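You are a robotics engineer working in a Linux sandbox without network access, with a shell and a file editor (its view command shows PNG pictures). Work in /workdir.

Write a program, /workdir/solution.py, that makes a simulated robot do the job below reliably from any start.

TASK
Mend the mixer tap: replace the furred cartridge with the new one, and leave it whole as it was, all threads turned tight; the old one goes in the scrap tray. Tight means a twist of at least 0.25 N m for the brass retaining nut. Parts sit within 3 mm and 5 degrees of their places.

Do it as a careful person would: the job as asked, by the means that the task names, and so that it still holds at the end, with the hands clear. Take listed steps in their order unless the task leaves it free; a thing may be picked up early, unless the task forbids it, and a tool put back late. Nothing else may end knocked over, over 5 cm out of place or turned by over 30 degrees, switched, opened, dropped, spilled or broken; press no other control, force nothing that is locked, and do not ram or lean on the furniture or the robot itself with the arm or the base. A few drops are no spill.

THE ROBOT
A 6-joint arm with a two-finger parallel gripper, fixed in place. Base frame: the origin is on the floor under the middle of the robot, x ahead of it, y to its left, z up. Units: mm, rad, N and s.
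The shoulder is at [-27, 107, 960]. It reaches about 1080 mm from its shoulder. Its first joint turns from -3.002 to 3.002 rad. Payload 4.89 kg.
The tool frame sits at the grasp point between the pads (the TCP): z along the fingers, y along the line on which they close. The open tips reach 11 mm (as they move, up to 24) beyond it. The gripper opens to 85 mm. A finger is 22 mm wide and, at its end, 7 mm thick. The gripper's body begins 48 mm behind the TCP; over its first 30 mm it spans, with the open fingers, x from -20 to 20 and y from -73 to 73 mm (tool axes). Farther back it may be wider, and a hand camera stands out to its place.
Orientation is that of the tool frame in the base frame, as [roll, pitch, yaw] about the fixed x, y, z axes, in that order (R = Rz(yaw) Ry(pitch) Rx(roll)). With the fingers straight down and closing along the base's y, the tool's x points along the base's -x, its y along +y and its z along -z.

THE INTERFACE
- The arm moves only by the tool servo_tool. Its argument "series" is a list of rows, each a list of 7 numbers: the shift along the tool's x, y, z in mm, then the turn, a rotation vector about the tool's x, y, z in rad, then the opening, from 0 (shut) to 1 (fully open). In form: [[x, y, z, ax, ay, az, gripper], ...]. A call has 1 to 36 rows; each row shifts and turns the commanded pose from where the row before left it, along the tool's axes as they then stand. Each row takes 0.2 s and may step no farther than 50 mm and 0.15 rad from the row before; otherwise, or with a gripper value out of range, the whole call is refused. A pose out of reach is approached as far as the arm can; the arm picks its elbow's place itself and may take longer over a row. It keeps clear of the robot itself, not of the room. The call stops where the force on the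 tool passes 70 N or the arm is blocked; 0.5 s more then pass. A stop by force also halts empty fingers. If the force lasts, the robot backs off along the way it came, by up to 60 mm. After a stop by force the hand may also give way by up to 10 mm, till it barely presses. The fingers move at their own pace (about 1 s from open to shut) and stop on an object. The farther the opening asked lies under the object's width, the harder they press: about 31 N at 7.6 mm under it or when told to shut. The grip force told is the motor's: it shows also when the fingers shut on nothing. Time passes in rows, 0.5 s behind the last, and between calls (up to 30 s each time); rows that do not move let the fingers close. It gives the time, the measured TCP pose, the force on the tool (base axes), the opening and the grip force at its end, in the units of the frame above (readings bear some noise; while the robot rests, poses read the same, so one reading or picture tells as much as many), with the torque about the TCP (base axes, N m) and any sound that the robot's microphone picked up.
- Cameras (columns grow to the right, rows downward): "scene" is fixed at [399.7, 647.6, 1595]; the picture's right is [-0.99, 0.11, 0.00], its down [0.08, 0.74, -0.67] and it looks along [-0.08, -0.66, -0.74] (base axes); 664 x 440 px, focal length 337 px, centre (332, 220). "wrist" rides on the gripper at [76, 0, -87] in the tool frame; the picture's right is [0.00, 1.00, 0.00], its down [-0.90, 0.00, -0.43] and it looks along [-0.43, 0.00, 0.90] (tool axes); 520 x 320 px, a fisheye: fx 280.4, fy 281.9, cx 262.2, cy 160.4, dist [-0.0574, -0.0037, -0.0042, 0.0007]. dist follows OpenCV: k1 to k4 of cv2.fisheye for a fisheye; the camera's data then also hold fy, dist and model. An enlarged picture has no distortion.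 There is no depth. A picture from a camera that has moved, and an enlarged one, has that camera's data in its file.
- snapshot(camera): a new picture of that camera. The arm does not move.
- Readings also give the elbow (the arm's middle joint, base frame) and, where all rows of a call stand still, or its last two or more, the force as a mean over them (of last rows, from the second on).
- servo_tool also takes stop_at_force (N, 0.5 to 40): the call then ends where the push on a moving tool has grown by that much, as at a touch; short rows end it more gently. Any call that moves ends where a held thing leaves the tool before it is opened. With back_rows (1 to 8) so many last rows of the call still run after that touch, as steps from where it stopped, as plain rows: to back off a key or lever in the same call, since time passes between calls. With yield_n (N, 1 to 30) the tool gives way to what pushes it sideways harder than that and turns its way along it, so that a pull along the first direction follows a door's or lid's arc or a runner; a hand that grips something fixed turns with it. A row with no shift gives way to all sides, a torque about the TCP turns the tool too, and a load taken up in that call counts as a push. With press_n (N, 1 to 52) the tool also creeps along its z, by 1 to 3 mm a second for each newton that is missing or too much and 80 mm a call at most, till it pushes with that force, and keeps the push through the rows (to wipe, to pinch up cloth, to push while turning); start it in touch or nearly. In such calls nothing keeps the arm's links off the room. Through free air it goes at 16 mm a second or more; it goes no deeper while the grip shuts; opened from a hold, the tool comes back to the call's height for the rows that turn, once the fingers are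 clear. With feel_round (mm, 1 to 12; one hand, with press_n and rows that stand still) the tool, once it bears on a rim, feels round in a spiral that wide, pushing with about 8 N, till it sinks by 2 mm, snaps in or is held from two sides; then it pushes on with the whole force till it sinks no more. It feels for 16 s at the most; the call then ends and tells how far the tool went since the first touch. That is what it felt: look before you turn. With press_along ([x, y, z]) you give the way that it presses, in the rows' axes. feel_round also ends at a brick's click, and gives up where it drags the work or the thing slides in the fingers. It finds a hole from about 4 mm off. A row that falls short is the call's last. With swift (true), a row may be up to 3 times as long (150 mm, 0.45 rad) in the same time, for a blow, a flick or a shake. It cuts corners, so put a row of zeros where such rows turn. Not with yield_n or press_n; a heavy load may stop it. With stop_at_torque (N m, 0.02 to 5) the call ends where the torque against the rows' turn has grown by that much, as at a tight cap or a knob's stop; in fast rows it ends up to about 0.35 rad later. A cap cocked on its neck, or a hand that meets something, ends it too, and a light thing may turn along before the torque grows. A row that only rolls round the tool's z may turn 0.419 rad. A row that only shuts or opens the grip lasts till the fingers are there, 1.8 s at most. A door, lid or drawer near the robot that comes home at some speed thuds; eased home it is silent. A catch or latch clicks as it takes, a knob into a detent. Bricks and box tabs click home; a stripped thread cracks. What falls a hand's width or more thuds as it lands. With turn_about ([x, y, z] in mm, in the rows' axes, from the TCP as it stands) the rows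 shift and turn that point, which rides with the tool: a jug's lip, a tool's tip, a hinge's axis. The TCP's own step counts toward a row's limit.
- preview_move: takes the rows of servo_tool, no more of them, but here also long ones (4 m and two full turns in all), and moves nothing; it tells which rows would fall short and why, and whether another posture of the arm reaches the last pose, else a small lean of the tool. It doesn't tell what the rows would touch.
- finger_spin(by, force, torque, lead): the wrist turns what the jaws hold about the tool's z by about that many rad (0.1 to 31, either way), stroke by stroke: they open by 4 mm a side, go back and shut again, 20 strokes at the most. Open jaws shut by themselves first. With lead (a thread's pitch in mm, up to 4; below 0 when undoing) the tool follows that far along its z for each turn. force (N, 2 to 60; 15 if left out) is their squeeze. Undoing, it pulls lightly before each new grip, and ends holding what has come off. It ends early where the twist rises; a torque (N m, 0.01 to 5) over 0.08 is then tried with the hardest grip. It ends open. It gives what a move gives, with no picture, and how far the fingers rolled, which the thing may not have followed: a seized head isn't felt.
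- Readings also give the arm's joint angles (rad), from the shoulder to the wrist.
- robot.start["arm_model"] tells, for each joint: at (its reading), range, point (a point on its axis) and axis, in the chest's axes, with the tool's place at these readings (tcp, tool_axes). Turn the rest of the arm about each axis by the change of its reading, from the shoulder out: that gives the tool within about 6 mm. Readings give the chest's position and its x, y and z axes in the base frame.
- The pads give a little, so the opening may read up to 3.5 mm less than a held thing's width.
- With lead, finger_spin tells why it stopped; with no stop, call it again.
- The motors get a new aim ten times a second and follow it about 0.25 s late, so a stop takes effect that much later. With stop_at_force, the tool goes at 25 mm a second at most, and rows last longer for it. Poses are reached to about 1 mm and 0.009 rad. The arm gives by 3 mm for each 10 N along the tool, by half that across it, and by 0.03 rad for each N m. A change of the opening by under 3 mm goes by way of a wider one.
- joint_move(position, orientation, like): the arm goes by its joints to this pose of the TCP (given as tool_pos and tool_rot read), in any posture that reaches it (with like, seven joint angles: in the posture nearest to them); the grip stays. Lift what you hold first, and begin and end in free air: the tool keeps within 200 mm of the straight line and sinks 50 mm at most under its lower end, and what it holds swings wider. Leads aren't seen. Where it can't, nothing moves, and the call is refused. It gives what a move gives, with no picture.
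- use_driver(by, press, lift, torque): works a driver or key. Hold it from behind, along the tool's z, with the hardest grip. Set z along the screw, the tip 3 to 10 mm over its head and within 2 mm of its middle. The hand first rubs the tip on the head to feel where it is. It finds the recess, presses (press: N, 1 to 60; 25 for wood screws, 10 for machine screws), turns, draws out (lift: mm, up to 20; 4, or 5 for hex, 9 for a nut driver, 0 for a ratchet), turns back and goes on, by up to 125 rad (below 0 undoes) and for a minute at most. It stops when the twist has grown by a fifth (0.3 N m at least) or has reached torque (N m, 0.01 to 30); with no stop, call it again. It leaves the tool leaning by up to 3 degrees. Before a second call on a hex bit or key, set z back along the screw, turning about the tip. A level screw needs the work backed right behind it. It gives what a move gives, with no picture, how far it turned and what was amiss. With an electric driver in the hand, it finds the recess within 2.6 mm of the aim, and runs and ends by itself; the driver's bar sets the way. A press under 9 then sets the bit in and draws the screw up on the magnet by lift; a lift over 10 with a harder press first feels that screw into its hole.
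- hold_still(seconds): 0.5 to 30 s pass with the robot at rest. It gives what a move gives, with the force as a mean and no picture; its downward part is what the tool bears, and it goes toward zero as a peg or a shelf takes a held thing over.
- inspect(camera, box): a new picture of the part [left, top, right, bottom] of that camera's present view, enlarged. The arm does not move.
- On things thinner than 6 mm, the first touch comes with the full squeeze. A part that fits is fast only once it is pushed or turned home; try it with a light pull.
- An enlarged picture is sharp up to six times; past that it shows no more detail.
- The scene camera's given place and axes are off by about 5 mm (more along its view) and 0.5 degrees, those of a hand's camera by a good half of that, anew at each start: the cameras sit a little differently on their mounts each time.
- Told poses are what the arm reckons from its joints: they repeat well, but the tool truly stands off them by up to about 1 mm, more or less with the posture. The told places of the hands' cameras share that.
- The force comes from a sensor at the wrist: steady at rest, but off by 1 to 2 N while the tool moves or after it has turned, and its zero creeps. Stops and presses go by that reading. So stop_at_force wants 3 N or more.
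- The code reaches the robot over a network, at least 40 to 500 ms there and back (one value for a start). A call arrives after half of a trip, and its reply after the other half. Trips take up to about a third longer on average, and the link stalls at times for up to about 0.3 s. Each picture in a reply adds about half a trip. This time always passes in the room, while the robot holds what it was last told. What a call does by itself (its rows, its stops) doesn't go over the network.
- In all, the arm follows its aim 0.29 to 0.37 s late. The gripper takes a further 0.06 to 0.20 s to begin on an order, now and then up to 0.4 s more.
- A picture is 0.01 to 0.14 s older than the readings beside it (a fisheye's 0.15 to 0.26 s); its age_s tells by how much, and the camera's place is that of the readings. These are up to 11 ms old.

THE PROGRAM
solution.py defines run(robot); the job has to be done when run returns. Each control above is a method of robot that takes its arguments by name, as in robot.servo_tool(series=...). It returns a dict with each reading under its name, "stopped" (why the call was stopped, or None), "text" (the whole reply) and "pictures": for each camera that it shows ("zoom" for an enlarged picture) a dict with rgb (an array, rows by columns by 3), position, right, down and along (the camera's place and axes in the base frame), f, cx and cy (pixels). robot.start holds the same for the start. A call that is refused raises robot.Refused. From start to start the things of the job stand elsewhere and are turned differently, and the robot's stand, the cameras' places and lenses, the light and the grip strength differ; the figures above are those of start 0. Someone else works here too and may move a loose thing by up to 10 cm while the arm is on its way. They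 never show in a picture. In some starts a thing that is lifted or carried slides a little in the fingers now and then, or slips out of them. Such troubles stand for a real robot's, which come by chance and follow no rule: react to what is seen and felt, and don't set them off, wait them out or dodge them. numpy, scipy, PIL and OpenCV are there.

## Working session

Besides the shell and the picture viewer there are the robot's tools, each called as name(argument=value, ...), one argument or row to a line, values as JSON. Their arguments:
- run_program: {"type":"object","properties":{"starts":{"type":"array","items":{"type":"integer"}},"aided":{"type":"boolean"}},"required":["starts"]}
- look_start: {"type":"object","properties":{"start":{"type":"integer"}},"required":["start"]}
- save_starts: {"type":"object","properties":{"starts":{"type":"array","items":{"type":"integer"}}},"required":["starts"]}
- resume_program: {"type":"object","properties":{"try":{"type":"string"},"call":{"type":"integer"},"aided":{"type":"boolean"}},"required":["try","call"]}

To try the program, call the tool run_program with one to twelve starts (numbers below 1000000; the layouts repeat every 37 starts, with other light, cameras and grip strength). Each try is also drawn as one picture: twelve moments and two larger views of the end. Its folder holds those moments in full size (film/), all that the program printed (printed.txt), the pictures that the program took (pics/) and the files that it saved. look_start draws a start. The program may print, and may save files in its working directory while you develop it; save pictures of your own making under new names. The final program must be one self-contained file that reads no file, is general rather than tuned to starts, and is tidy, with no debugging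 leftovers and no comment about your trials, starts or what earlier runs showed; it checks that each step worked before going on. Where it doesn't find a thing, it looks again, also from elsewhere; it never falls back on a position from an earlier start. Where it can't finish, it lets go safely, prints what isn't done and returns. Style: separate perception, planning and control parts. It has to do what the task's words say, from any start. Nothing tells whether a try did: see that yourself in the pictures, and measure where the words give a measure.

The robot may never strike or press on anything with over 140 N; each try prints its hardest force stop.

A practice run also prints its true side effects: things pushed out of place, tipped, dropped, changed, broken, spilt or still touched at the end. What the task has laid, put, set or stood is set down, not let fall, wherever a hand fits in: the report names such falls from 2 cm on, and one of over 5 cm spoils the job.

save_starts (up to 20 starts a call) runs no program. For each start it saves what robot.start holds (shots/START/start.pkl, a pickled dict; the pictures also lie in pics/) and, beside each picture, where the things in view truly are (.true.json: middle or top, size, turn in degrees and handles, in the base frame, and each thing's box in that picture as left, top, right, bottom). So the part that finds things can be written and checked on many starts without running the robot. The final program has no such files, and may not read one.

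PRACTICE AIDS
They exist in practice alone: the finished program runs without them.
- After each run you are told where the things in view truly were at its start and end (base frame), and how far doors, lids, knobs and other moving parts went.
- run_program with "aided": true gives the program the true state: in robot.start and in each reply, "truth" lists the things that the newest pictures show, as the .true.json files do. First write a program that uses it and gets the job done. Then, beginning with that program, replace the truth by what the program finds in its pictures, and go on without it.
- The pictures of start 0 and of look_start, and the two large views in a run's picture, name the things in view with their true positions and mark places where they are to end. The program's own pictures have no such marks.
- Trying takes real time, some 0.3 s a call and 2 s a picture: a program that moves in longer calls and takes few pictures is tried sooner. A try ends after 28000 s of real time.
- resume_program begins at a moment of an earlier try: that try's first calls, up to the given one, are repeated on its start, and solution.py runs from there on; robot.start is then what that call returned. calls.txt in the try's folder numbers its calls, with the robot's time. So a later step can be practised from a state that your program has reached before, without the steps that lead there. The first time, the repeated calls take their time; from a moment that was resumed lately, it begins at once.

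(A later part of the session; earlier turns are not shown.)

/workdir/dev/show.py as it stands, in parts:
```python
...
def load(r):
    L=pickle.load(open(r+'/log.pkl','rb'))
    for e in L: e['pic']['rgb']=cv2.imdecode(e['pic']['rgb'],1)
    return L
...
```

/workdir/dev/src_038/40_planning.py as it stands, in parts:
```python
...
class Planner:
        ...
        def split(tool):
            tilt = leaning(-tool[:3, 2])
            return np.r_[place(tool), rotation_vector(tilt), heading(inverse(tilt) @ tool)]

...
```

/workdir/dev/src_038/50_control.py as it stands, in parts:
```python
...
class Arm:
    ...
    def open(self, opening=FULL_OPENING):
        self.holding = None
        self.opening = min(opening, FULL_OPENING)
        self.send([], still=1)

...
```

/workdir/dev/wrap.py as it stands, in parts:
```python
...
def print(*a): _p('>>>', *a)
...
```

run_program(
  starts=[114307,148640,667470,368597,809128,546293,894099,620289,468974,870919,420090,237411],
  aided=false,
)

```text
start 114307: the program ran to its end; ended at 761 s after 369 calls; force stops 0; side effects: none; picture: runs/039_start114307/film.png
truly, at the start (base frame, mm): new cartridge middle [600.0, -358.0, 789.0], turned 55.0 degrees; chrome dome cover middle [781.0, -322.0, 888.0], turned -135.0 degrees; tap lever middle [763.0, -304.0, 923.0], turned -135.0 degrees; scrap tray top [654.0, -470.0, 753.0], turned -135.0 degrees
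truly, at the end (base frame, mm): chrome dome cover middle [783.0, -324.0, 888.0], turned -135.0 degrees; tap lever middle [765.0, -305.0, 923.0], turned -135.0 degrees; furred cartridge middle [654.0, -470.0, 793.0], turned -136.0 degrees; scrap tray top [655.0, -471.0, 753.0], turned -135.0 degrees; scrap tray middle [655.0, -471.0, 764.0], turned -135.0 degrees; mixer tap body middle [767.0, -307.0, 812.0], turned -135.0 degrees; mixer tap leaflet middle [913.0, -504.0, 873.0], turned -137.0 degrees; tap repair work board middle [764.0, -305.0, 744.0], turned -135.0 degrees
Done: find the tap.
Done: measure the workplace.
Done: stand the new cartridge ready.
Done: take off the lever.
Done: take off the limiter ring.
Done: take off the dome.
Done: take off the retaining nut.
Done: put the furred cartridge in the scrap tray.
Done: fit the new cartridge.
The nut was tightened to 0.48 N m.
Done: fit the retaining nut.
Done: fit the dome.
Done: fit the limiter ring.
Done: fit the lever.
Done: see that the furred cartridge is still in the tray.

start 148640: the program ran to its end; ended at 680 s after 342 calls; force stops 0; side effects: none; picture: runs/039_start148640/film.png
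truly, at the start (base frame, mm): new cartridge middle [612.0, -386.0, 789.0], turned -116.0 degrees; chrome dome cover middle [817.0, -357.0, 888.0], turned -135.0 degrees; tap lever middle [799.0, -339.0, 923.0], turned -135.0 degrees; scrap tray top [689.0, -506.0, 753.0], turned -135.0 degrees
truly, at the end (base frame, mm): chrome dome cover middle [818.0, -357.0, 888.0], turned -135.0 degrees; tap lever middle [799.0, -339.0, 923.0], turned -135.0 degrees; furred cartridge middle [690.0, -505.0, 793.0], turned -135.0 degrees; scrap tray top [690.0, -506.0, 753.0], turned -135.0 degrees; scrap tray middle [690.0, -506.0, 764.0], turned -135.0 degrees; mixer tap body middle [801.0, -341.0, 812.0], turned -135.0 degrees; tap repair work board middle [800.0, -340.0, 744.0], turned -135.0 degrees; mixer tap leaflet middle [988.0, -555.0, 873.0], turned -154.0 degrees
Done: find the tap.
Done: measure the workplace.
Done: stand the new cartridge ready.
Done: take off the lever.
Done: take off the limiter ring.
Done: take off the dome.
Done: take off the retaining nut.
Done: put the furred cartridge in the scrap tray.
Done: fit the new cartridge.
The nut was tightened to 0.46 N m.
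Done: fit the retaining nut.
Done: fit the dome.
Done: fit the limiter ring.
Done: fit the lever.
Done: see that the furred cartridge is still in the tray.

start 667470: the program ran to its end; ended at 638 s after 334 calls; force stops 0; side effects: none; picture: runs/039_start667470/film.png
truly, at the start (base frame, mm): new cartridge middle [659.0, -293.0, 780.0], turned -89.0 degrees; chrome dome cover middle [817.0, -357.0, 888.0], turned -135.0 degrees; tap lever middle [799.0, -339.0, 923.0], turned -135.0 degrees; scrap tray top [760.0, -474.0, 753.0], turned -41.0 degrees
truly, at the end (base frame, mm): chrome dome cover middle [816.0, -356.0, 888.0], turned -134.0 degrees; tap lever middle [797.0, -338.0, 923.0], turned -134.0 degrees; furred cartridge middle [760.0, -474.0, 793.0], turned -135.0 degrees; scrap tray top [760.0, -474.0, 753.0], turned -41.0 degrees; scrap tray middle [760.0, -474.0, 764.0], turned -41.0 degrees; mixer tap body middle [799.0, -340.0, 812.0], turned -135.0 degrees; tap repair work board middle [799.0, -339.0, 744.0], turned -135.0 degrees; mixer tap leaflet middle [1052.0, -519.0, 873.0], turned -140.0 degrees
Done: find the tap.
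Done: measure the workplace.
Done: stand the new cartridge ready.
Done: take off the lever.
Done: take off the limiter ring.
Done: take off the dome.
Done: take off the retaining nut.
Done: put the furred cartridge in the scrap tray.
Done: fit the new cartridge.
The nut was tightened to 0.49 N m.
Done: fit the retaining nut.
Done: fit the dome.
Done: fit the limiter ring.
Done: fit the lever.
Done: see that the furred cartridge is still in the tray.

start 368597: the program ran to its end; ended at 703 s after 394 calls; force stops 0; side effects: none; picture: runs/039_start368597/film.png
truly, at the start (base frame, mm): new cartridge middle [711.0, -326.0, 789.0], turned -99.0 degrees; chrome dome cover middle [781.0, -251.0, 888.0], turned -135.0 degrees; tap lever middle [763.0, -233.0, 923.0], turned -135.0 degrees; scrap tray top [591.0, -360.0, 753.0], turned -133.0 degrees
truly, at the end (base frame, mm): chrome dome cover middle [780.0, -250.0, 888.0], turned -134.0 degrees; tap lever middle [762.0, -232.0, 923.0], turned -135.0 degrees; furred cartridge middle [589.0, -360.0, 793.0], turned -134.0 degrees; scrap tray top [590.0, -359.0, 753.0], turned -133.0 degrees; scrap tray middle [590.0, -359.0, 764.0], turned -133.0 degrees; mixer tap body middle [763.0, -233.0, 812.0], turned -135.0 degrees; tap repair work board middle [763.0, -233.0, 744.0], turned -135.0 degrees; mixer tap leaflet middle [993.0, -318.0, 873.0], turned -137.0 degrees
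Done: find the tap.
Done: measure the workplace.
Done: stand the new cartridge ready.
Done: take off the lever.
Done: take off the limiter ring.
Done: take off the dome.
Done: take off the retaining nut.
Done: put the furred cartridge in the scrap tray.
Done: fit the new cartridge.
Setback (fit the retaining nut): the part has slipped from the fingers.
The nut was tightened to 0.49 N m.
Done: fit the retaining nut.
Done: fit the dome.
Done: fit the limiter ring.
Done: fit the lever.
Done: see that the furred cartridge is still in the tray.

start 809128: the program ran to its end; ended at 692 s after 328 calls; force stops 0; side effects: none; picture: runs/039_start809128/film.png
truly, at the start (base frame, mm): new cartridge middle [644.0, -379.0, 789.0], turned -65.0 degrees; chrome dome cover middle [852.0, -321.0, 888.0], turned -135.0 degrees; tap lever middle [834.0, -303.0, 923.0], turned -135.0 degrees; scrap tray top [725.0, -470.0, 753.0], turned -135.0 degrees
truly, at the end (base frame, mm): chrome dome cover middle [853.0, -322.0, 888.0], turned -135.0 degrees; tap lever middle [835.0, -304.0, 923.0], turned -135.0 degrees; furred cartridge middle [726.0, -470.0, 793.0], turned -135.0 degrees; scrap tray top [725.0, -470.0, 753.0], turned -135.0 degrees; scrap tray middle [725.0, -470.0, 764.0], turned -135.0 degrees; mixer tap body middle [836.0, -305.0, 812.0], turned -135.0 degrees; tap repair work board middle [835.0, -304.0, 744.0], turned -135.0 degrees; mixer tap leaflet middle [1031.0, -498.0, 873.0], turned -139.0 degrees
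Done: find the tap.
Done: measure the workplace.
Done: stand the new cartridge ready.
Done: take off the lever.
Done: take off the limiter ring.
Done: take off the dome.
Done: take off the retaining nut.
Done: put the furred cartridge in the scrap tray.
Done: fit the new cartridge.
The nut was tightened to 0.41 N m.
Done: fit the retaining nut.
Done: fit the dome.
Done: fit the limiter ring.
Done: fit the lever.
Done: see that the furred cartridge is still in the tray.

start 546293: the program ran to its end; ended at 890 s after 417 calls; force stops 0; side effects: none; picture: runs/039_start546293/film.png
truly, at the start (base frame, mm): new cartridge middle [682.0, -391.0, 789.0], turned 71.0 degrees; chrome dome cover middle [852.0, -321.0, 888.0], turned -135.0 degrees; tap lever middle [834.0, -303.0, 923.0], turned -135.0 degrees; scrap tray top [794.0, -438.0, 753.0], turned 138.0 degrees
truly, at the end (base frame, mm): chrome dome cover middle [853.0, -322.0, 888.0], turned -136.0 degrees; tap lever middle [835.0, -304.0, 923.0], turned -134.0 degrees; furred cartridge middle [794.0, -439.0, 793.0], turned -135.0 degrees; scrap tray top [794.0, -438.0, 753.0], turned 138.0 degrees; scrap tray middle [794.0, -438.0, 764.0], turned 138.0 degrees; mixer tap body middle [837.0, -306.0, 812.0], turned -135.0 degrees; tap repair work board middle [835.0, -304.0, 744.0], turned -135.0 degrees; mixer tap leaflet middle [1035.0, -577.0, 873.0], turned -118.0 degrees; parcel work board middle [891.0, -360.0, 602.0], turned -135.0 degrees
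Done: find the tap.
Done: measure the workplace.
Done: stand the new cartridge ready.
Done: take off the lever.
Done: take off the limiter ring.
Done: take off the dome.
Done: take off the retaining nut.
Done: put the furred cartridge in the scrap tray.
Done: fit the new cartridge.
Setback (fit the retaining nut): the part has slipped from the fingers.
The nut was tightened to 0.57 N m.
Done: fit the retaining nut.
Done: fit the dome.
Setback (fit the limiter ring): the limiter ring does not sit right.
Done: fit the limiter ring.
Done: fit the lever.
Done: see that the furred cartridge is still in the tray.

start 894099: the program ran to its end; ended at 765 s after 330 calls; force stops 0; side effects: none; picture: runs/039_start894099/film.png
truly, at the start (base frame, mm): new cartridge middle [695.0, -329.0, 789.0], turned 120.0 degrees; chrome dome cover middle [852.0, -321.0, 888.0], turned -135.0 degrees; tap lever middle [834.0, -303.0, 923.0], turned -135.0 degrees; scrap tray top [764.0, -440.0, 753.0], turned 115.0 degrees
truly, at the end (base frame, mm): chrome dome cover middle [851.0, -321.0, 888.0], turned -136.0 degrees; tap lever middle [833.0, -304.0, 923.0], turned -134.0 degrees; furred cartridge middle [763.0, -439.0, 793.0], turned -134.0 degrees; scrap tray top [764.0, -440.0, 753.0], turned 115.0 degrees; scrap tray middle [764.0, -440.0, 764.0], turned 115.0 degrees; mixer tap body middle [835.0, -305.0, 812.0], turned -135.0 degrees; tap repair work board middle [834.0, -304.0, 744.0], turned -135.0 degrees; mixer tap leaflet middle [1047.0, -528.0, 873.0], turned -136.0 degrees
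Done: find the tap.
Done: measure the workplace.
Done: stand the new cartridge ready.
Done: take off the lever.
Done: take off the limiter ring.
Done: take off the dome.
Done: take off the retaining nut.
Done: put the furred cartridge in the scrap tray.
Done: fit the new cartridge.
The nut was tightened to 0.53 N m.
Done: fit the retaining nut.
Done: fit the dome.
Done: fit the limiter ring.
Done: fit the lever.
Done: see that the furred cartridge is still in the tray.

start 620289: the program ran to its end; ended at 849 s after 422 calls; force stops 0; side effects: none; picture: runs/039_start620289/film.png
truly, at the start (base frame, mm): new cartridge middle [639.0, 91.0, 780.0], turned -145.0 degrees; chrome dome cover middle [830.0, 175.0, 888.0], turned -90.0 degrees; tap lever middle [804.0, 175.0, 923.0], turned -90.0 degrees; scrap tray top [732.0, -30.0, 753.0], turned 86.0 degrees
truly, at the end (base frame, mm): chrome dome cover middle [831.0, 176.0, 888.0], turned -90.0 degrees; tap lever middle [806.0, 175.0, 923.0], turned -89.0 degrees; furred cartridge middle [733.0, -30.0, 793.0], turned -90.0 degrees; scrap tray top [733.0, -30.0, 753.0], turned 86.0 degrees; scrap tray middle [733.0, -30.0, 764.0], turned 86.0 degrees; mixer tap body middle [808.0, 176.0, 812.0], turned -90.0 degrees; tap repair work board middle [806.0, 175.0, 744.0], turned -90.0 degrees; mixer tap leaflet middle [1063.0, 81.0, 873.0], turned -95.0 degrees
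Done: find the tap.
Done: measure the workplace.
Done: stand the new cartridge ready.
Done: take off the lever.
Done: take off the limiter ring.
Done: take off the dome.
Done: take off the retaining nut.
Done: put the furred cartridge in the scrap tray.
Done: fit the new cartridge.
Setback (fit the retaining nut): the fingers closed to 27 mm on a part of 42 mm.
The nut was tightened to 0.43 N m.
Done: fit the retaining nut.
Done: fit the dome.
Setback (fit the limiter ring): the limiter ring does not sit right.
Setback (fit the limiter ring): the limiter ring has moved too far in the fingers.
Done: fit the limiter ring.
Done: fit the lever.
Done: see that the furred cartridge is still in the tray.

start 468974: the program ran to its end; ended at 730 s after 380 calls; force stops 0; side effects: none; picture: runs/039_start468974/film.png
truly, at the start (base frame, mm): new cartridge middle [729.0, -226.0, 780.0], turned -16.0 degrees; chrome dome cover middle [852.0, -321.0, 888.0], turned -135.0 degrees; tap lever middle [834.0, -303.0, 923.0], turned -135.0 degrees; scrap tray top [741.0, -407.0, 753.0], turned -154.0 degrees
truly, at the end (base frame, mm): chrome dome cover middle [854.0, -322.0, 888.0], turned -136.0 degrees; tap lever middle [836.0, -304.0, 923.0], turned -135.0 degrees; furred cartridge middle [743.0, -408.0, 793.0], turned -135.0 degrees; scrap tray top [742.0, -407.0, 753.0], turned -154.0 degrees; scrap tray middle [742.0, -407.0, 764.0], turned -154.0 degrees; mixer tap body middle [838.0, -306.0, 812.0], turned -135.0 degrees; tap repair work board middle [835.0, -304.0, 744.0], turned -135.0 degrees; mixer tap leaflet middle [987.0, -463.0, 873.0], turned -136.0 degrees; parcel work board middle [891.0, -360.0, 602.0], turned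 -135.0 degrees
Done: find the tap.
Done: measure the workplace.
Done: stand the new cartridge ready.
Done: take off the lever.
Done: take off the limiter ring.
Done: take off the dome.
Done: take off the retaining nut.
Done: put the furred cartridge in the scrap tray.
Setback (fit the new cartridge): the new cartridge does not sit right.
Done: fit the new cartridge.
The nut was tightened to 0.45 N m.
Done: fit the retaining nut.
Done: fit the dome.
Done: fit the limiter ring.
Done: fit the lever.
Done: see that the furred cartridge is still in the tray.

start 870919: the program ran to its end; ended at 755 s after 361 calls; force stops 0; side effects: none; picture: runs/039_start870919/film.png
truly, at the start (base frame, mm): new cartridge middle [824.0, 294.0, 758.0], turned 73.0 degrees; chrome dome cover middle [680.0, 325.0, 888.0], turned -90.0 degrees; tap lever middle [654.0, 325.0, 923.0], turned -90.0 degrees; scrap tray top [705.0, 181.0, 753.0], turned -101.0 degrees
truly, at the end (base frame, mm): chrome dome cover middle [680.0, 325.0, 888.0], turned -81.0 degrees; tap lever middle [655.0, 325.0, 923.0], turned -90.0 degrees; furred cartridge middle [706.0, 181.0, 793.0], turned -90.0 degrees; scrap tray top [705.0, 181.0, 753.0], turned -101.0 degrees; scrap tray middle [705.0, 181.0, 764.0], turned -101.0 degrees; mixer tap body middle [657.0, 325.0, 812.0], turned -90.0 degrees; tap repair work board middle [655.0, 325.0, 744.0], turned -90.0 degrees; mixer tap leaflet middle [939.0, 422.0, 873.0], turned -82.0 degrees
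Done: find the tap.
Done: measure the workplace.
Done: stand the new cartridge ready.
Done: take off the lever.
Done: take off the limiter ring.
Done: take off the dome.
Done: take off the retaining nut.
Done: put the furred cartridge in the scrap tray.
Done: fit the new cartridge.
The nut was tightened to 0.53 N m.
Done: fit the retaining nut.
Done: fit the dome.
Done: fit the limiter ring.
Done: fit the lever.
Done: see that the furred cartridge is still in the tray.

start 420090: the program ran to its end; ended at 635 s after 329 calls; force stops 0; side effects: none; picture: runs/039_start420090/film.png
truly, at the start (base frame, mm): new cartridge middle [775.0, -390.0, 789.0], turned 136.0 degrees; chrome dome cover middle [852.0, -321.0, 888.0], turned -135.0 degrees; tap lever middle [834.0, -303.0, 923.0], turned -135.0 degrees; scrap tray top [669.0, -411.0, 753.0], turned 135.0 degrees
truly, at the end (base frame, mm): chrome dome cover middle [854.0, -322.0, 888.0], turned -135.0 degrees; tap lever middle [836.0, -304.0, 923.0], turned -134.0 degrees; furred cartridge middle [667.0, -409.0, 793.0], turned -134.0 degrees; scrap tray top [670.0, -412.0, 753.0], turned 135.0 degrees; scrap tray middle [670.0, -412.0, 764.0], turned 135.0 degrees; mixer tap body middle [838.0, -306.0, 812.0], turned -135.0 degrees; tap repair work board middle [836.0, -304.0, 744.0], turned -135.0 degrees
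Done: find the tap.
Done: measure the workplace.
Done: stand the new cartridge ready.
Done: take off the lever.
Done: take off the limiter ring.
Done: take off the dome.
Done: take off the retaining nut.
Done: put the furred cartridge in the scrap tray.
Done: fit the new cartridge.
The nut was tightened to 0.61 N m.
Done: fit the retaining nut.
Done: fit the dome.
Done: fit the limiter ring.
Done: fit the lever.
Done: see that the furred cartridge is still in the tray.

start 237411: the program ran to its end; ended at 628 s after 335 calls; force stops 0; side effects: none; picture: runs/039_start237411/film.png
truly, at the start (base frame, mm): new cartridge middle [625.0, -343.0, 780.0], turned -14.0 degrees; chrome dome cover middle [852.0, -322.0, 888.0], turned -135.0 degrees; tap lever middle [834.0, -304.0, 923.0], turned -135.0 degrees; scrap tray top [725.0, -470.0, 753.0], turned -135.0 degrees
truly, at the end (base frame, mm): chrome dome cover middle [853.0, -322.0, 888.0], turned -135.0 degrees; tap lever middle [835.0, -304.0, 923.0], turned -135.0 degrees; furred cartridge middle [726.0, -470.0, 793.0], turned -135.0 degrees; scrap tray top [725.0, -470.0, 753.0], turned -135.0 degrees; scrap tray middle [725.0, -470.0, 764.0], turned -135.0 degrees; mixer tap body middle [836.0, -305.0, 812.0], turned -135.0 degrees; mixer tap leaflet middle [935.0, -601.0, 873.0], turned -124.0 degrees; tap repair work board middle [835.0, -304.0, 744.0], turned -135.0 degrees
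Done: find the tap.
Done: measure the workplace.
Done: stand the new cartridge ready.
Done: take off the lever.
Done: take off the limiter ring.
Done: take off the dome.
Done: take off the retaining nut.
Done: put the furred cartridge in the scrap tray.
Done: fit the new cartridge.
The nut was tightened to 0.42 N m.
Done: fit the retaining nut.
Done: fit the dome.
Done: fit the limiter ring.
Done: fit the lever.
Done: see that the furred cartridge is still in the tray.
```

```bash
cd /workdir/dev; cp ../solution.py solution_039.py; cat fin.py; python fin.py 039 114307:783:-324 148640:818:-357 667470:816:-356 368597:780:-250 809128:853:-322 546293:853:-322; cp o.png fin039a.png; python fin.py 039 894099:851:-321 620289:831:176 468974:854:-322 870919:680:325 420090:854:-322 237411:853:-322; cp o.png fin039b.png
```

```text
# fin.py RUN start:x:y:yaw[:extra] ...  the last checks at the tap
import sys,glob,json,numpy as np,cv2
rows=[]; S=160
for a in sys.argv[2:]:
    s,x,y,*ex=a.split(':'); ex=int(ex[0]) if ex else 0; c=np.array([float(x),float(y)])
    L=[]
    for f in sorted(glob.glob(f'/workdir/runs/{sys.argv[1]}_start{s}/pics/*_zoom.json')):
        j=json.load(open(f)); p=np.array(j['position']); al=np.array(j['along'])
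        hit=p[:2]+al[:2]/np.linalg.norm(al[:2])*76
        if np.linalg.norm(hit-c)<9 and abs(p[2]-1071)<4 : L.append((f,j))
    ims=[]
    for k in (-7-ex,-5-ex,-3,-1):
        f,j=L[k]; im=cv2.imread(f[:-4]+'png'); d=np.r_[c,900]-j['position']; z=d@j['along']
        u,v=j['cx']+j['f']*(d@j['right'])/z,j['cy']+j['f']*(d@j['down'])/z; k_=S/(2*38*j['f']/z)
        o=cv2.warpAffine(cv2.GaussianBlur(im,(0,0),0.6),np.array([[k_,0,S/2-k_*u],[0,k_,S/2-k_*v]]),(S,S))
        cv2.putText(o,f"{s}:{f.split('/')[-1][:3]}",(2,11),0,0.38,(0,255,255),1); ims.append(o)
    rows.append(np.hstack(ims))
cv2.imwrite('o.png',np.vstack([np.hstack(rows[i:i+2]) for i in range(0,len(rows),2)]))
```

View /workdir/dev/fin039a.png

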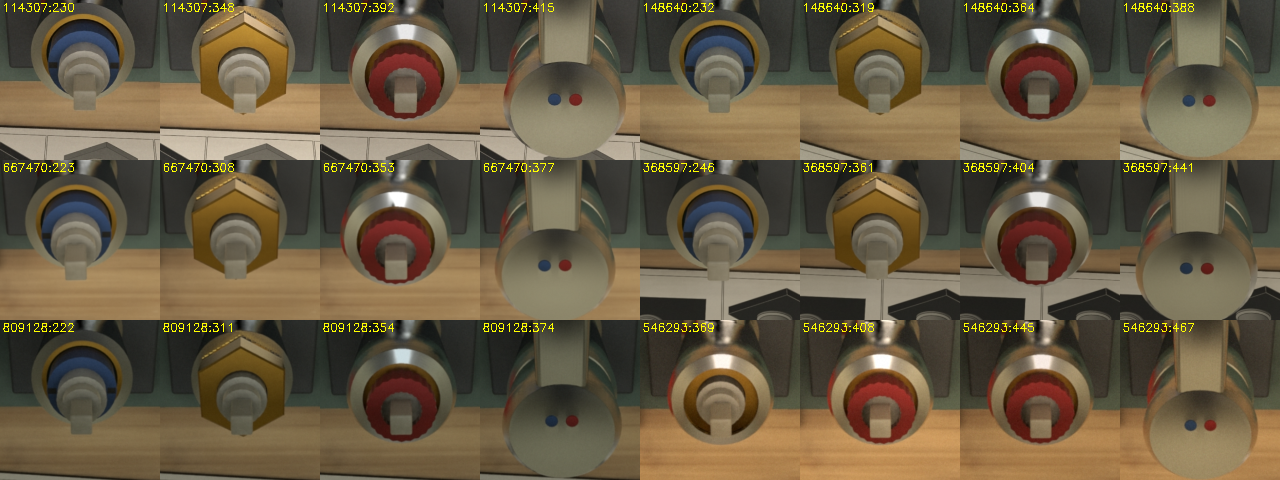

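View /workdir/dev/fin039b.png

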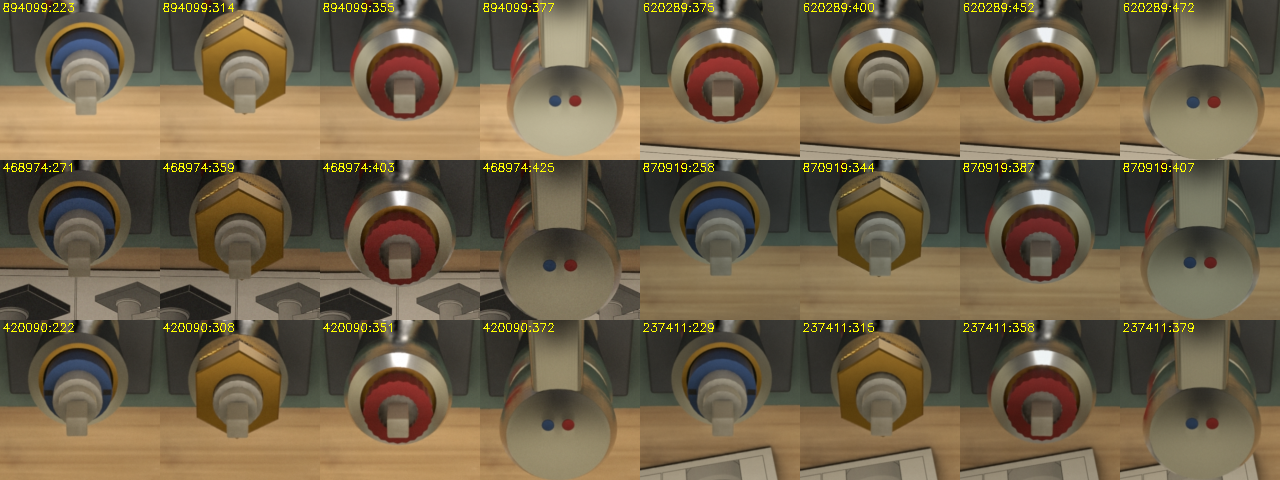

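```bash
cd /workdir/dev; python fin.py 039 546293:853:-322:3 620289:831:176:4; cp o.png fin039c.png; ls ../runs/039_start870919; sed -n '60,125p' ../runs/039_start870919/calls.txt | cut -c1-170
```

```text
calls.txt
film
film.png
pics
printed.txt
solution.py
60 137.4 s servo_tool
61 138.9 s servo_tool
62 140.6 s servo_tool
63 141.9 s servo_tool
64 147.6 s servo_tool
65 147.8 s inspect
66 149.6 s servo_tool
67 151.6 s servo_tool
68 151.8 s inspect
69 154.4 s servo_tool
70 157.5 s servo_tool
71 158.8 s servo_tool
72 160.1 s servo_tool
73 161.7 s servo_tool
74 163.4 s servo_tool
75 166.1 s servo_tool
76 169.1 s servo_tool
77 171.7 s servo_tool
78 174.6 s servo_tool
79 176.6 s servo_tool
80 178.1 s servo_tool
81 179.8 s servo_tool
82 181.6 s servo_tool
83 183.1 s servo_tool
84 183.3 s inspect
85 185.9 s servo_tool
86 186.1 s inspect
87 188.2 s servo_tool
88 191.2 s servo_tool
89 192.5 s servo_tool
90 194.2 s servo_tool
91 196.1 s servo_tool
92 198.1 s servo_tool
93 201.0 s servo_tool
94 203.4 s servo_tool
95 206.1 s servo_tool
96 208.2 s servo_tool
97 209.7 s servo_tool
98 211.4 s servo_tool
99 213.1 s servo_tool
100 214.6 s servo_tool
101 214.8 s inspect
102 216.4 s servo_tool
103 218.3 s servo_tool
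104 218.5 s inspect
105 220.6 s servo_tool
106 223.7 s servo_tool
107 224.9 s servo_tool
108 226.6 s servo_tool
109 228.3 s servo_tool
110 231.4 s servo_tool
111 235.1 s servo_tool
112 237.7 s servo_tool
113 240.6 s servo_tool
114 242.9 s servo_tool
115 244.4 s servo_tool
116 246.1 s servo_tool
117 247.9 s servo_tool
118 249.4 s servo_tool
119 249.6 s inspect
120 252.7 s servo_tool
121 252.9 s inspect
122 258.0 s servo_tool
123 261.1 s servo_tool
124 262.3 s servo_tool
125 263.6 s servo_tool
```

View /workdir/dev/fin039c.png

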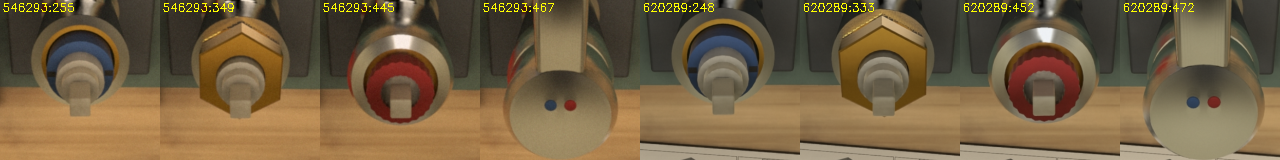

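```bash
cd /workdir/dev; cat sh.py | head -30; python - <<'E'
import glob,json
for f in sorted(glob.glob('/workdir/runs/039_start870919/pics/*.json')):
    j=json.load(open(f)); print(f.split('/')[-1][:-5],[round(v) for v in j['position']],end=' | ')
E
```

```text
# sh.py run:call[:r] ...   montage of logged pictures with the fits drawn (r = raw too)
from core import *
out=[]; S=int(os.environ.get('S',420))
for a in sys.argv[1:]:
    run,i,*o=a.split(':'); run=run.replace('_','_start'); i=int(i); v=logview(run,i); e=runlog(run)[i]
    fits=[f for f in e.get('fits',[]) if f[1] in PARTS and f[3]>0]
    if 'r' in o or not fits: out.append((a,v.rgb))
    if fits and 'R' not in o:
        f=fits[-1]; out.append((f'{a} {f[0]} {f[3]:.2f}',draw(v,[(PARTS[f[1]].mesh,f[2])],crop=None if 'w' in o else S)))
mont([(t,cv2.resize(a,None,fx=S/max(a.shape[:2]),fy=S/max(a.shape[:2]),interpolation=cv2.INTER_AREA)) for t,a in out],int(os.environ.get('C',3)),'/workdir/dev/o.png')
000_scene [401, 648, 1435] | 000_wrist [267, 327, 1316] | 002_wrist [398, 319, 1316] | 003_zoom [398, 319, 1316] | 006_wrist [394, 326, 1213] | 009_wrist [393, 156, 1213] | 011_wrist [394, 496, 1213] | 014_zoom [474, 276, 1154] | 016_zoom [474, 376, 1155] | 018_zoom [563, 324, 1111] | 021_zoom [705, 397, 1077] | 023_zoom [603, 325, 1076] | 026_zoom [704, 252, 1076] | 038_zoom [722, 302, 1007] | 041_zoom [811, 217, 984] | 063_zoom [596, 483, 1016] | 065_zoom [493, 484, 924] | 084_zoom [557, 484, 1016] | 088_zoom [604, 325, 1071] | 107_zoom [501, 204, 996] | 109_zoom [603, 325, 1071] | 127_zoom [616, 445, 981] | 130_zoom [604, 325, 1071] | 148_zoom [626, 534, 989] | 150_zoom [604, 325, 1070] | 214_zoom [515, 114, 985] | 217_zoom [603, 324, 1071] | 226_wrist [630, 180, 983] | 235_zoom [626, 180, 1020] | 237_zoom [557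, 483, 1017] | 248_zoom [604, 323, 1034] | 258_zoom [604, 323, 1071] | 260_zoom [517, 114, 985] | 271_zoom [607, 304, 1060] | 282_zoom [605, 325, 1072] | 344_zoom [604, 323, 1071] | 346_zoom [625, 534, 989] | 355_zoom [603, 325, 1060] | 364_zoom [604, 323, 1071] | 367_zoom [617, 444, 981] | 379_zoom [604, 323, 1056] | 387_zoom [605, 322, 1072] | 389_zoom [501, 204, 996] | 399_zoom [604, 324, 1069] | 407_zoom [604, 324, 1071] | 409_zoom [627, 180, 1020] | 
```

```bash
cd /workdir/dev; python - <<'E'
import cv2,numpy as np
ims=[]
for n in (130,148,346,355,364):
    im=cv2.imread(f'/workdir/runs/039_start870919/pics/{n}_zoom.png'); print(im.shape)
    im=cv2.resize(im,(400,400),interpolation=cv2.INTER_AREA); cv2.putText(im,str(n),(4,16),0,0.6,(0,255,255),1); ims.append(im)
ims.append(np.zeros_like(ims[0]))
cv2.imwrite('o.png',np.vstack([np.hstack(ims[:3]),np.hstack(ims[3:])]))
E
```

```text
(520, 520, 3)
(520, 520, 3)
(520, 520, 3)
(520, 520, 3)
(520, 520, 3)
```

View /workdir/dev/o.png

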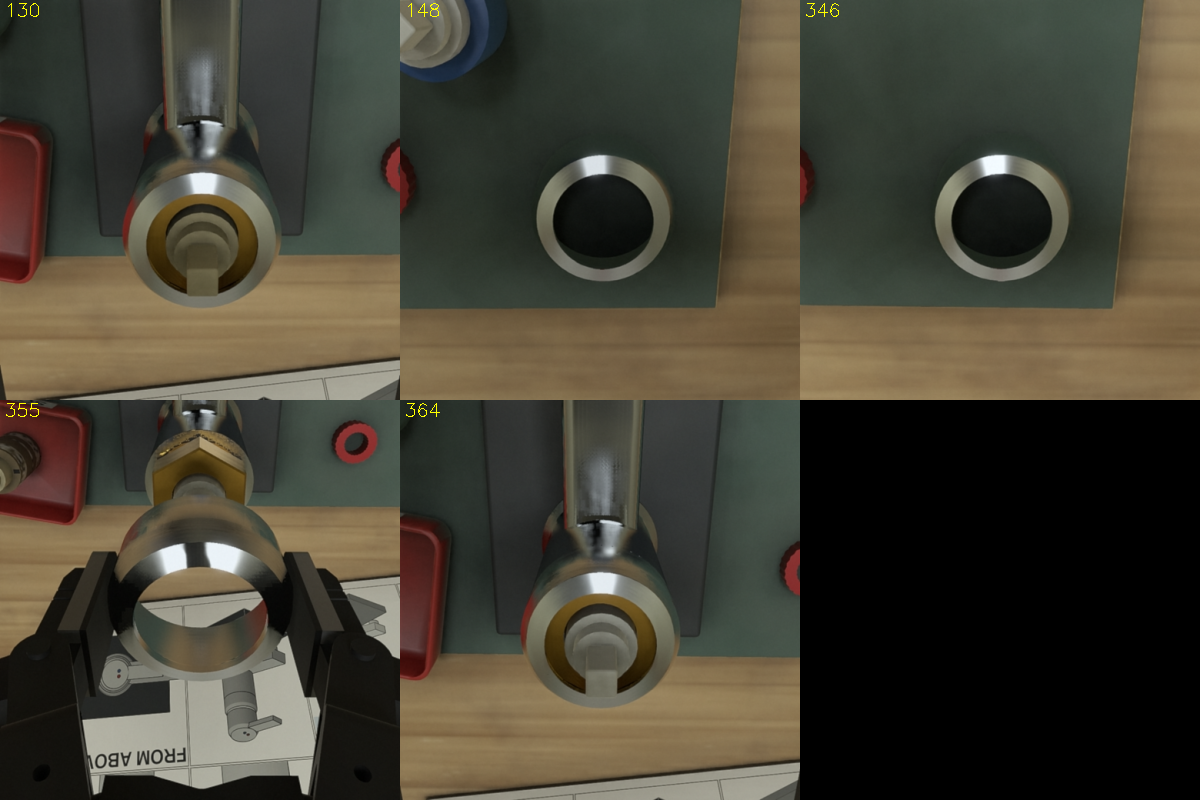

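run_program(
  starts=[186473,137045,828120,477984,216650,748327,805773,255696,804611,846884,264477,942881],
  aided=false,
)

```text
start 186473: the program ran to its end; ended at 182 s after 94 calls; force stops 0; side effects: mixer cartridge on the floor; picture: runs/040_start186473/film.png
truly, at the start (base frame, mm): new cartridge middle [639.0, 213.0, 758.0], turned -84.0 degrees; chrome dome cover middle [830.0, 375.0, 888.0], turned -90.0 degrees; tap lever middle [804.0, 375.0, 923.0], turned -90.0 degrees; scrap tray top [844.0, 212.0, 753.0], turned -45.0 degrees
truly, at the end (base frame, mm): chrome dome cover middle [831.0, 375.0, 888.0], turned -90.0 degrees; tap lever middle [805.0, 375.0, 923.0], turned -90.0 degrees; scrap tray top [845.0, 212.0, 753.0], turned -45.0 degrees; scrap tray middle [845.0, 212.0, 764.0], turned -45.0 degrees; mixer tap leaflet middle [1121.0, 307.0, 873.0], turned -97.0 degrees; mixer tap body middle [807.0, 375.0, 812.0], turned -90.0 degrees; tap repair work board middle [806.0, 375.0, 744.0], turned -90.0 degrees
Done: find the tap.
Done: measure the workplace.
Setback (stand the new cartridge ready): the part has slipped from the fingers.
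Stopped: the new cartridge is nowhere to be seen. Not done: stand the new cartridge ready; take off the lever; take off the limiter ring; take off the dome; take off the retaining nut; put the furred cartridge in the scrap tray; fit the new cartridge; fit the retaining nut; fit the dome; fit the limiter ring; fit the lever; see that the furred cartridge is still in the tray.

start 137045: the program ran to its end; ended at 696 s after 350 calls; force stops 0; side effects: none; picture: runs/040_start137045/film.png
truly, at the start (base frame, mm): new cartridge middle [722.0, 240.0, 789.0], turned -147.0 degrees; chrome dome cover middle [830.0, 375.0, 888.0], turned -90.0 degrees; tap lever middle [804.0, 375.0, 923.0], turned -90.0 degrees; scrap tray top [845.0, 180.0, 753.0], turned -90.0 degrees
truly, at the end (base frame, mm): chrome dome cover middle [831.0, 376.0, 888.0], turned -91.0 degrees; tap lever middle [805.0, 376.0, 923.0], turned -90.0 degrees; furred cartridge middle [846.0, 181.0, 793.0], turned -90.0 degrees; scrap tray top [845.0, 181.0, 753.0], turned -90.0 degrees; scrap tray middle [845.0, 181.0, 764.0], turned -90.0 degrees; mixer tap body middle [807.0, 376.0, 812.0], turned -90.0 degrees; tap repair work board middle [805.0, 376.0, 744.0], turned -90.0 degrees; mixer tap leaflet middle [1136.0, 411.0, 873.0], turned -90.0 degrees
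Done: find the tap.
Done: measure the workplace.
Done: stand the new cartridge ready.
Done: take off the lever.
Done: take off the limiter ring.
Done: take off the dome.
Done: take off the retaining nut.
Done: put the furred cartridge in the scrap tray.
Done: fit the new cartridge.
The nut was tightened to 0.44 N m.
Done: fit the retaining nut.
Done: fit the dome.
Done: fit the limiter ring.
Done: fit the lever.
Done: see that the furred cartridge is still in the tray.

start 828120: the program ran to its end; ended at 681 s after 343 calls; force stops 0; side effects: none; picture: runs/040_start828120/film.png
truly, at the start (base frame, mm): new cartridge middle [526.0, -271.0, 780.0], turned 165.0 degrees; chrome dome cover middle [640.0, -392.0, 888.0], turned -135.0 degrees; tap lever middle [622.0, -374.0, 923.0], turned -135.0 degrees; scrap tray top [430.0, -485.0, 753.0], turned 141.0 degrees
truly, at the end (base frame, mm): chrome dome cover middle [640.0, -392.0, 888.0], turned 18.0 degrees; tap lever middle [622.0, -374.0, 923.0], turned -137.0 degrees; furred cartridge middle [431.0, -485.0, 793.0], turned -135.0 degrees; scrap tray top [430.0, -485.0, 753.0], turned 141.0 degrees; scrap tray middle [430.0, -485.0, 764.0], turned 141.0 degrees; mixer tap body middle [623.0, -376.0, 812.0], turned -135.0 degrees; tap repair work board middle [622.0, -375.0, 744.0], turned -135.0 degrees; mixer tap leaflet middle [738.0, -674.0, 873.0], turned -154.0 degrees
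Done: find the tap.
Done: measure the workplace.
Done: stand the new cartridge ready.
Done: take off the lever.
Done: take off the limiter ring.
Setback (take off the dome): the part has slipped from the fingers.
Done: take off the dome.
Done: take off the retaining nut.
Done: put the furred cartridge in the scrap tray.
Done: fit the new cartridge.
The nut was tightened to 0.49 N m.
Done: fit the retaining nut.
Done: fit the dome.
Done: fit the limiter ring.
Done: fit the lever.
Done: see that the furred cartridge is still in the tray.

start 477984: the program ran to its end; ended at 866 s after 455 calls; force stops 0; side effects: none; picture: runs/040_start477984/film.png
truly, at the start (base frame, mm): new cartridge middle [579.0, -246.0, 757.0], turned 47.0 degrees; chrome dome cover middle [781.0, -322.0, 888.0], turned -135.0 degrees; tap lever middle [763.0, -304.0, 923.0], turned -135.0 degrees; scrap tray top [654.0, -470.0, 753.0], turned -135.0 degrees
truly, at the end (base frame, mm): chrome dome cover middle [781.0, -322.0, 888.0], turned -3.0 degrees; tap lever middle [764.0, -304.0, 923.0], turned -137.0 degrees; furred cartridge middle [653.0, -471.0, 793.0], turned -134.0 degrees; scrap tray top [654.0, -470.0, 753.0], turned -135.0 degrees; scrap tray middle [654.0, -470.0, 764.0], turned -135.0 degrees; mixer tap body middle [764.0, -306.0, 812.0], turned -135.0 degrees; tap repair work board middle [764.0, -304.0, 744.0], turned -135.0 degrees; mixer tap leaflet middle [966.0, -541.0, 873.0], turned -141.0 degrees
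Done: find the tap.
Done: measure the workplace.
Done: stand the new cartridge ready.
Done: take off the lever.
Done: take off the limiter ring.
Done: take off the dome.
Done: take off the retaining nut.
Done: put the furred cartridge in the scrap tray.
Setback (fit the new cartridge): the part has slipped from the fingers.
Done: fit the new cartridge.
The nut was tightened to 0.43 N m.
Done: fit the retaining nut.
Setback (fit the dome): the part has slipped from the fingers.
Done: fit the dome.
Setback (fit the limiter ring): the fingers closed to 17 mm on a part of 32 mm.
Done: fit the limiter ring.
Done: fit the lever.
Done: see that the furred cartridge is still in the tray.

start 216650: the program ran to its end; ended at 688 s after 333 calls; force stops 0; side effects: none; picture: runs/040_start216650/film.png
truly, at the start (base frame, mm): new cartridge middle [684.0, -325.0, 789.0], turned 132.0 degrees; chrome dome cover middle [852.0, -322.0, 888.0], turned -135.0 degrees; tap lever middle [834.0, -304.0, 923.0], turned -135.0 degrees; scrap tray top [769.0, -435.0, 753.0], turned -20.0 degrees
truly, at the end (base frame, mm): chrome dome cover middle [853.0, -322.0, 888.0], turned -135.0 degrees; tap lever middle [835.0, -304.0, 923.0], turned -135.0 degrees; furred cartridge middle [769.0, -435.0, 793.0], turned -134.0 degrees; scrap tray top [769.0, -435.0, 753.0], turned -20.0 degrees; scrap tray middle [769.0, -435.0, 764.0], turned -20.0 degrees; mixer tap body middle [837.0, -305.0, 812.0], turned -135.0 degrees; tap repair work board middle [835.0, -304.0, 744.0], turned -135.0 degrees; mixer tap leaflet middle [1095.0, -507.0, 873.0], turned -129.0 degrees; parcel work board middle [891.0, -361.0, 602.0], turned -135.0 degrees
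Done: find the tap.
Done: measure the workplace.
Done: stand the new cartridge ready.
Done: take off the lever.
Done: take off the limiter ring.
Done: take off the dome.
Done: take off the retaining nut.
Done: put the furred cartridge in the scrap tray.
Done: fit the new cartridge.
The nut was tightened to 0.41 N m.
Done: fit the retaining nut.
Done: fit the dome.
Done: fit the limiter ring.
Done: fit the lever.
Done: see that the furred cartridge is still in the tray.

start 748327: the program ran to its end; ended at 695 s after 368 calls; force stops 0; side effects: none; picture: runs/040_start748327/film.png
truly, at the start (base frame, mm): new cartridge middle [654.0, -186.0, 780.0], turned 110.0 degrees; chrome dome cover middle [530.0, -225.0, 888.0], turned -90.0 degrees; tap lever middle [504.0, -225.0, 923.0], turned -90.0 degrees; scrap tray top [545.0, -420.0, 753.0], turned -90.0 degrees; mixer tap body middle [506.0, -225.0, 812.0], turned -90.0 degrees; tap repair work board middle [505.0, -225.0, 744.0], turned -90.0 degrees
truly, at the end (base frame, mm): chrome dome cover middle [530.0, -225.0, 888.0], turned 79.0 degrees; tap lever middle [505.0, -225.0, 923.0], turned -89.0 degrees; furred cartridge middle [545.0, -420.0, 793.0], turned -90.0 degrees; scrap tray top [545.0, -420.0, 753.0], turned -90.0 degrees; scrap tray middle [545.0, -420.0, 764.0], turned -90.0 degrees; mixer tap body middle [507.0, -225.0, 812.0], turned -90.0 degrees; tap repair work board middle [505.0, -225.0, 744.0], turned -90.0 degrees; mixer tap leaflet middle [829.0, -236.0, 873.0], turned -97.0 degrees
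Done: find the tap.
Done: measure the workplace.
Done: stand the new cartridge ready.
Done: take off the lever.
Done: take off the limiter ring.
Setback (take off the dome): the part has slipped from the fingers.
Done: take off the dome.
Done: take off the retaining nut.
Done: put the furred cartridge in the scrap tray.
Done: fit the new cartridge.
The nut was tightened to 0.46 N m.
Done: fit the retaining nut.
Setback (fit the dome): the fingers closed to 39 mm on a part of 54 mm.
Done: fit the dome.
Done: fit the limiter ring.
Done: fit the lever.
Done: see that the furred cartridge is still in the tray.

start 805773: the program ran to its end; ended at 683 s after 344 calls; force stops 0; side effects: none; picture: runs/040_start805773/film.png
truly, at the start (base frame, mm): new cartridge middle [525.0, -357.0, 780.0], turned -36.0 degrees; chrome dome cover middle [746.0, -357.0, 888.0], turned -135.0 degrees; tap lever middle [728.0, -339.0, 923.0], turned -135.0 degrees; scrap tray top [619.0, -505.0, 753.0], turned -135.0 degrees
truly, at the end (base frame, mm): chrome dome cover middle [745.0, -357.0, 888.0], turned -134.0 degrees; tap lever middle [727.0, -339.0, 923.0], turned -135.0 degrees; furred cartridge middle [618.0, -506.0, 793.0], turned -135.0 degrees; scrap tray top [618.0, -505.0, 753.0], turned -135.0 degrees; scrap tray middle [618.0, -505.0, 764.0], turned -135.0 degrees; mixer tap body middle [728.0, -340.0, 812.0], turned -135.0 degrees; tap repair work board middle [728.0, -339.0, 744.0], turned -135.0 degrees; mixer tap leaflet middle [896.0, -562.0, 873.0], turned -124.0 degrees
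Done: find the tap.
Done: measure the workplace.
Done: stand the new cartridge ready.
Done: take off the lever.
Done: take off the limiter ring.
Done: take off the dome.
Done: take off the retaining nut.
Done: put the furred cartridge in the scrap tray.
Done: fit the new cartridge.
The nut was tightened to 0.47 N m.
Done: fit the retaining nut.
Done: fit the dome.
Done: fit the limiter ring.
Done: fit the lever.
Done: see that the furred cartridge is still in the tray.

start 255696: the program ran to its end; ended at 632 s after 342 calls; force stops 0; side effects: none; picture: runs/040_start255696/film.png
truly, at the start (base frame, mm): new cartridge middle [710.0, -313.0, 780.0], turned 120.0 degrees; chrome dome cover middle [817.0, -427.0, 888.0], turned -135.0 degrees; tap lever middle [799.0, -409.0, 923.0], turned -135.0 degrees; scrap tray top [712.0, -525.0, 753.0], turned -78.0 degrees
truly, at the end (base frame, mm): chrome dome cover middle [819.0, -429.0, 888.0], turned -135.0 degrees; tap lever middle [801.0, -411.0, 923.0], turned -136.0 degrees; furred cartridge middle [713.0, -525.0, 793.0], turned -135.0 degrees; scrap tray top [713.0, -526.0, 753.0], turned -78.0 degrees; scrap tray middle [713.0, -526.0, 764.0], turned -78.0 degrees; mixer tap body middle [802.0, -412.0, 812.0], turned -135.0 degrees; tap repair work board middle [800.0, -410.0, 744.0], turned -135.0 degrees; mixer tap leaflet middle [1008.0, -620.0, 873.0], turned -149.0 degrees
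Done: find the tap.
Done: measure the workplace.
Done: stand the new cartridge ready.
Done: take off the lever.
Done: take off the limiter ring.
Done: take off the dome.
Done: take off the retaining nut.
Done: put the furred cartridge in the scrap tray.
Done: fit the new cartridge.
The nut was tightened to 0.46 N m.
Done: fit the retaining nut.
Done: fit the dome.
Done: fit the limiter ring.
Done: fit the lever.
Done: see that the furred cartridge is still in the tray.

start 804611: the program ran to its end; ended at 658 s after 348 calls; force stops 0; side effects: none; picture: runs/040_start804611/film.png
truly, at the start (base frame, mm): new cartridge middle [578.0, -365.0, 789.0], turned -17.0 degrees; chrome dome cover middle [781.0, -321.0, 888.0], turned -135.0 degrees; tap lever middle [763.0, -303.0, 923.0], turned -135.0 degrees; scrap tray top [654.0, -470.0, 753.0], turned -135.0 degrees
truly, at the end (base frame, mm): chrome dome cover middle [781.0, -322.0, 888.0], turned -136.0 degrees; tap lever middle [763.0, -304.0, 923.0], turned -135.0 degrees; furred cartridge middle [653.0, -471.0, 793.0], turned -135.0 degrees; scrap tray top [654.0, -470.0, 753.0], turned -135.0 degrees; scrap tray middle [654.0, -470.0, 764.0], turned -135.0 degrees; mixer tap body middle [764.0, -305.0, 812.0], turned -135.0 degrees; tap repair work board middle [764.0, -304.0, 744.0], turned -135.0 degrees; mixer tap leaflet middle [947.0, -568.0, 873.0], turned -140.0 degrees
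Done: find the tap.
Done: measure the workplace.
Done: stand the new cartridge ready.
Done: take off the lever.
Done: take off the limiter ring.
Done: take off the dome.
Done: take off the retaining nut.
Done: put the furred cartridge in the scrap tray.
Done: fit the new cartridge.
The nut was tightened to 0.46 N m.
Done: fit the retaining nut.
Done: fit the dome.
Done: fit the limiter ring.
Done: fit the lever.
Done: see that the furred cartridge is still in the tray.

start 846884: the program ran to its end; ended at 699 s after 338 calls; force stops 0; side effects: none; picture: runs/040_start846884/film.png
truly, at the start (base frame, mm): new cartridge middle [861.0, 275.0, 789.0], turned 132.0 degrees; chrome dome cover middle [830.0, 375.0, 888.0], turned -90.0 degrees; tap lever middle [804.0, 375.0, 923.0], turned -90.0 degrees; scrap tray top [707.0, 194.0, 753.0], turned 113.0 degrees
truly, at the end (base frame, mm): chrome dome cover middle [831.0, 375.0, 888.0], turned -89.0 degrees; tap lever middle [806.0, 376.0, 923.0], turned -91.0 degrees; furred cartridge middle [724.0, 187.0, 793.0], turned -71.0 degrees; scrap tray top [708.0, 194.0, 753.0], turned 113.0 degrees; scrap tray middle [708.0, 194.0, 764.0], turned 113.0 degrees; mixer tap body middle [808.0, 375.0, 812.0], turned -90.0 degrees; tap repair work board middle [806.0, 375.0, 744.0], turned -90.0 degrees; mixer tap leaflet middle [1100.0, 255.0, 873.0], turned -103.0 degrees
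Done: find the tap.
Done: measure the workplace.
Done: stand the new cartridge ready.
Done: take off the lever.
Done: take off the limiter ring.
Done: take off the dome.
Done: take off the retaining nut.
Done: put the furred cartridge in the scrap tray.
Done: fit the new cartridge.
The nut was tightened to 0.54 N m.
Done: fit the retaining nut.
Done: fit the dome.
Done: fit the limiter ring.
Done: fit the lever.
Done: see that the furred cartridge is still in the tray.

start 264477: the program ran to its end; ended at 718 s after 372 calls; force stops 0; side effects: none; picture: runs/040_start264477/film.png
truly, at the start (base frame, mm): new cartridge middle [668.0, -337.0, 789.0], turned 128.0 degrees; chrome dome cover middle [852.0, -322.0, 888.0], turned -135.0 degrees; tap lever middle [834.0, -304.0, 923.0], turned -135.0 degrees; scrap tray top [725.0, -470.0, 753.0], turned -135.0 degrees
truly, at the end (base frame, mm): chrome dome cover middle [853.0, -323.0, 888.0], turned -147.0 degrees; tap lever middle [835.0, -304.0, 923.0], turned -136.0 degrees; furred cartridge middle [726.0, -472.0, 793.0], turned 59.0 degrees; scrap tray top [725.0, -471.0, 753.0], turned -135.0 degrees; scrap tray middle [725.0, -471.0, 764.0], turned -135.0 degrees; mixer tap body middle [836.0, -306.0, 812.0], turned -135.0 degrees; tap repair work board middle [835.0, -305.0, 744.0], turned -135.0 degrees; mixer tap leaflet middle [1073.0, -478.0, 873.0], turned -145.0 degrees
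Done: find the tap.
Done: measure the workplace.
Done: stand the new cartridge ready.
Done: take off the lever.
Done: take off the limiter ring.
Done: take off the dome.
Done: take off the retaining nut.
Setback (put the furred cartridge in the scrap tray): the part has slipped from the fingers.
Done: put the furred cartridge in the scrap tray.
Done: fit the new cartridge.
The nut was tightened to 0.48 N m.
Done: fit the retaining nut.
Done: fit the dome.
Done: fit the limiter ring.
Done: fit the lever.
Done: see that the furred cartridge is still in the tray.

start 942881: the program ran to its end; ended at 714 s after 358 calls; force stops 0; side effects: none; picture: runs/040_start942881/film.png
truly, at the start (base frame, mm): new cartridge middle [703.0, -201.0, 758.0], turned 42.0 degrees; chrome dome cover middle [852.0, -322.0, 888.0], turned -135.0 degrees; tap lever middle [834.0, -304.0, 923.0], turned -135.0 degrees; scrap tray top [725.0, -470.0, 753.0], turned -135.0 degrees
truly, at the end (base frame, mm): chrome dome cover middle [851.0, -321.0, 888.0], turned -135.0 degrees; tap lever middle [833.0, -303.0, 923.0], turned -136.0 degrees; furred cartridge middle [725.0, -471.0, 793.0], turned -135.0 degrees; scrap tray top [724.0, -470.0, 753.0], turned -135.0 degrees; scrap tray middle [724.0, -470.0, 764.0], turned -135.0 degrees; mixer tap body middle [835.0, -305.0, 812.0], turned -135.0 degrees; tap repair work board middle [834.0, -304.0, 744.0], turned -135.0 degrees; mixer tap leaflet middle [1048.0, -533.0, 873.0], turned -134.0 degrees
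Done: find the tap.
Done: measure the workplace.
Done: stand the new cartridge ready.
Done: take off the lever.
Done: take off the limiter ring.
Done: take off the dome.
Done: take off the retaining nut.
Done: put the furred cartridge in the scrap tray.
Done: fit the new cartridge.
The nut was tightened to 0.56 N m.
Done: fit the retaining nut.
Done: fit the dome.
Done: fit the limiter ring.
Done: fit the lever.
Done: see that the furred cartridge is still in the tray.
```

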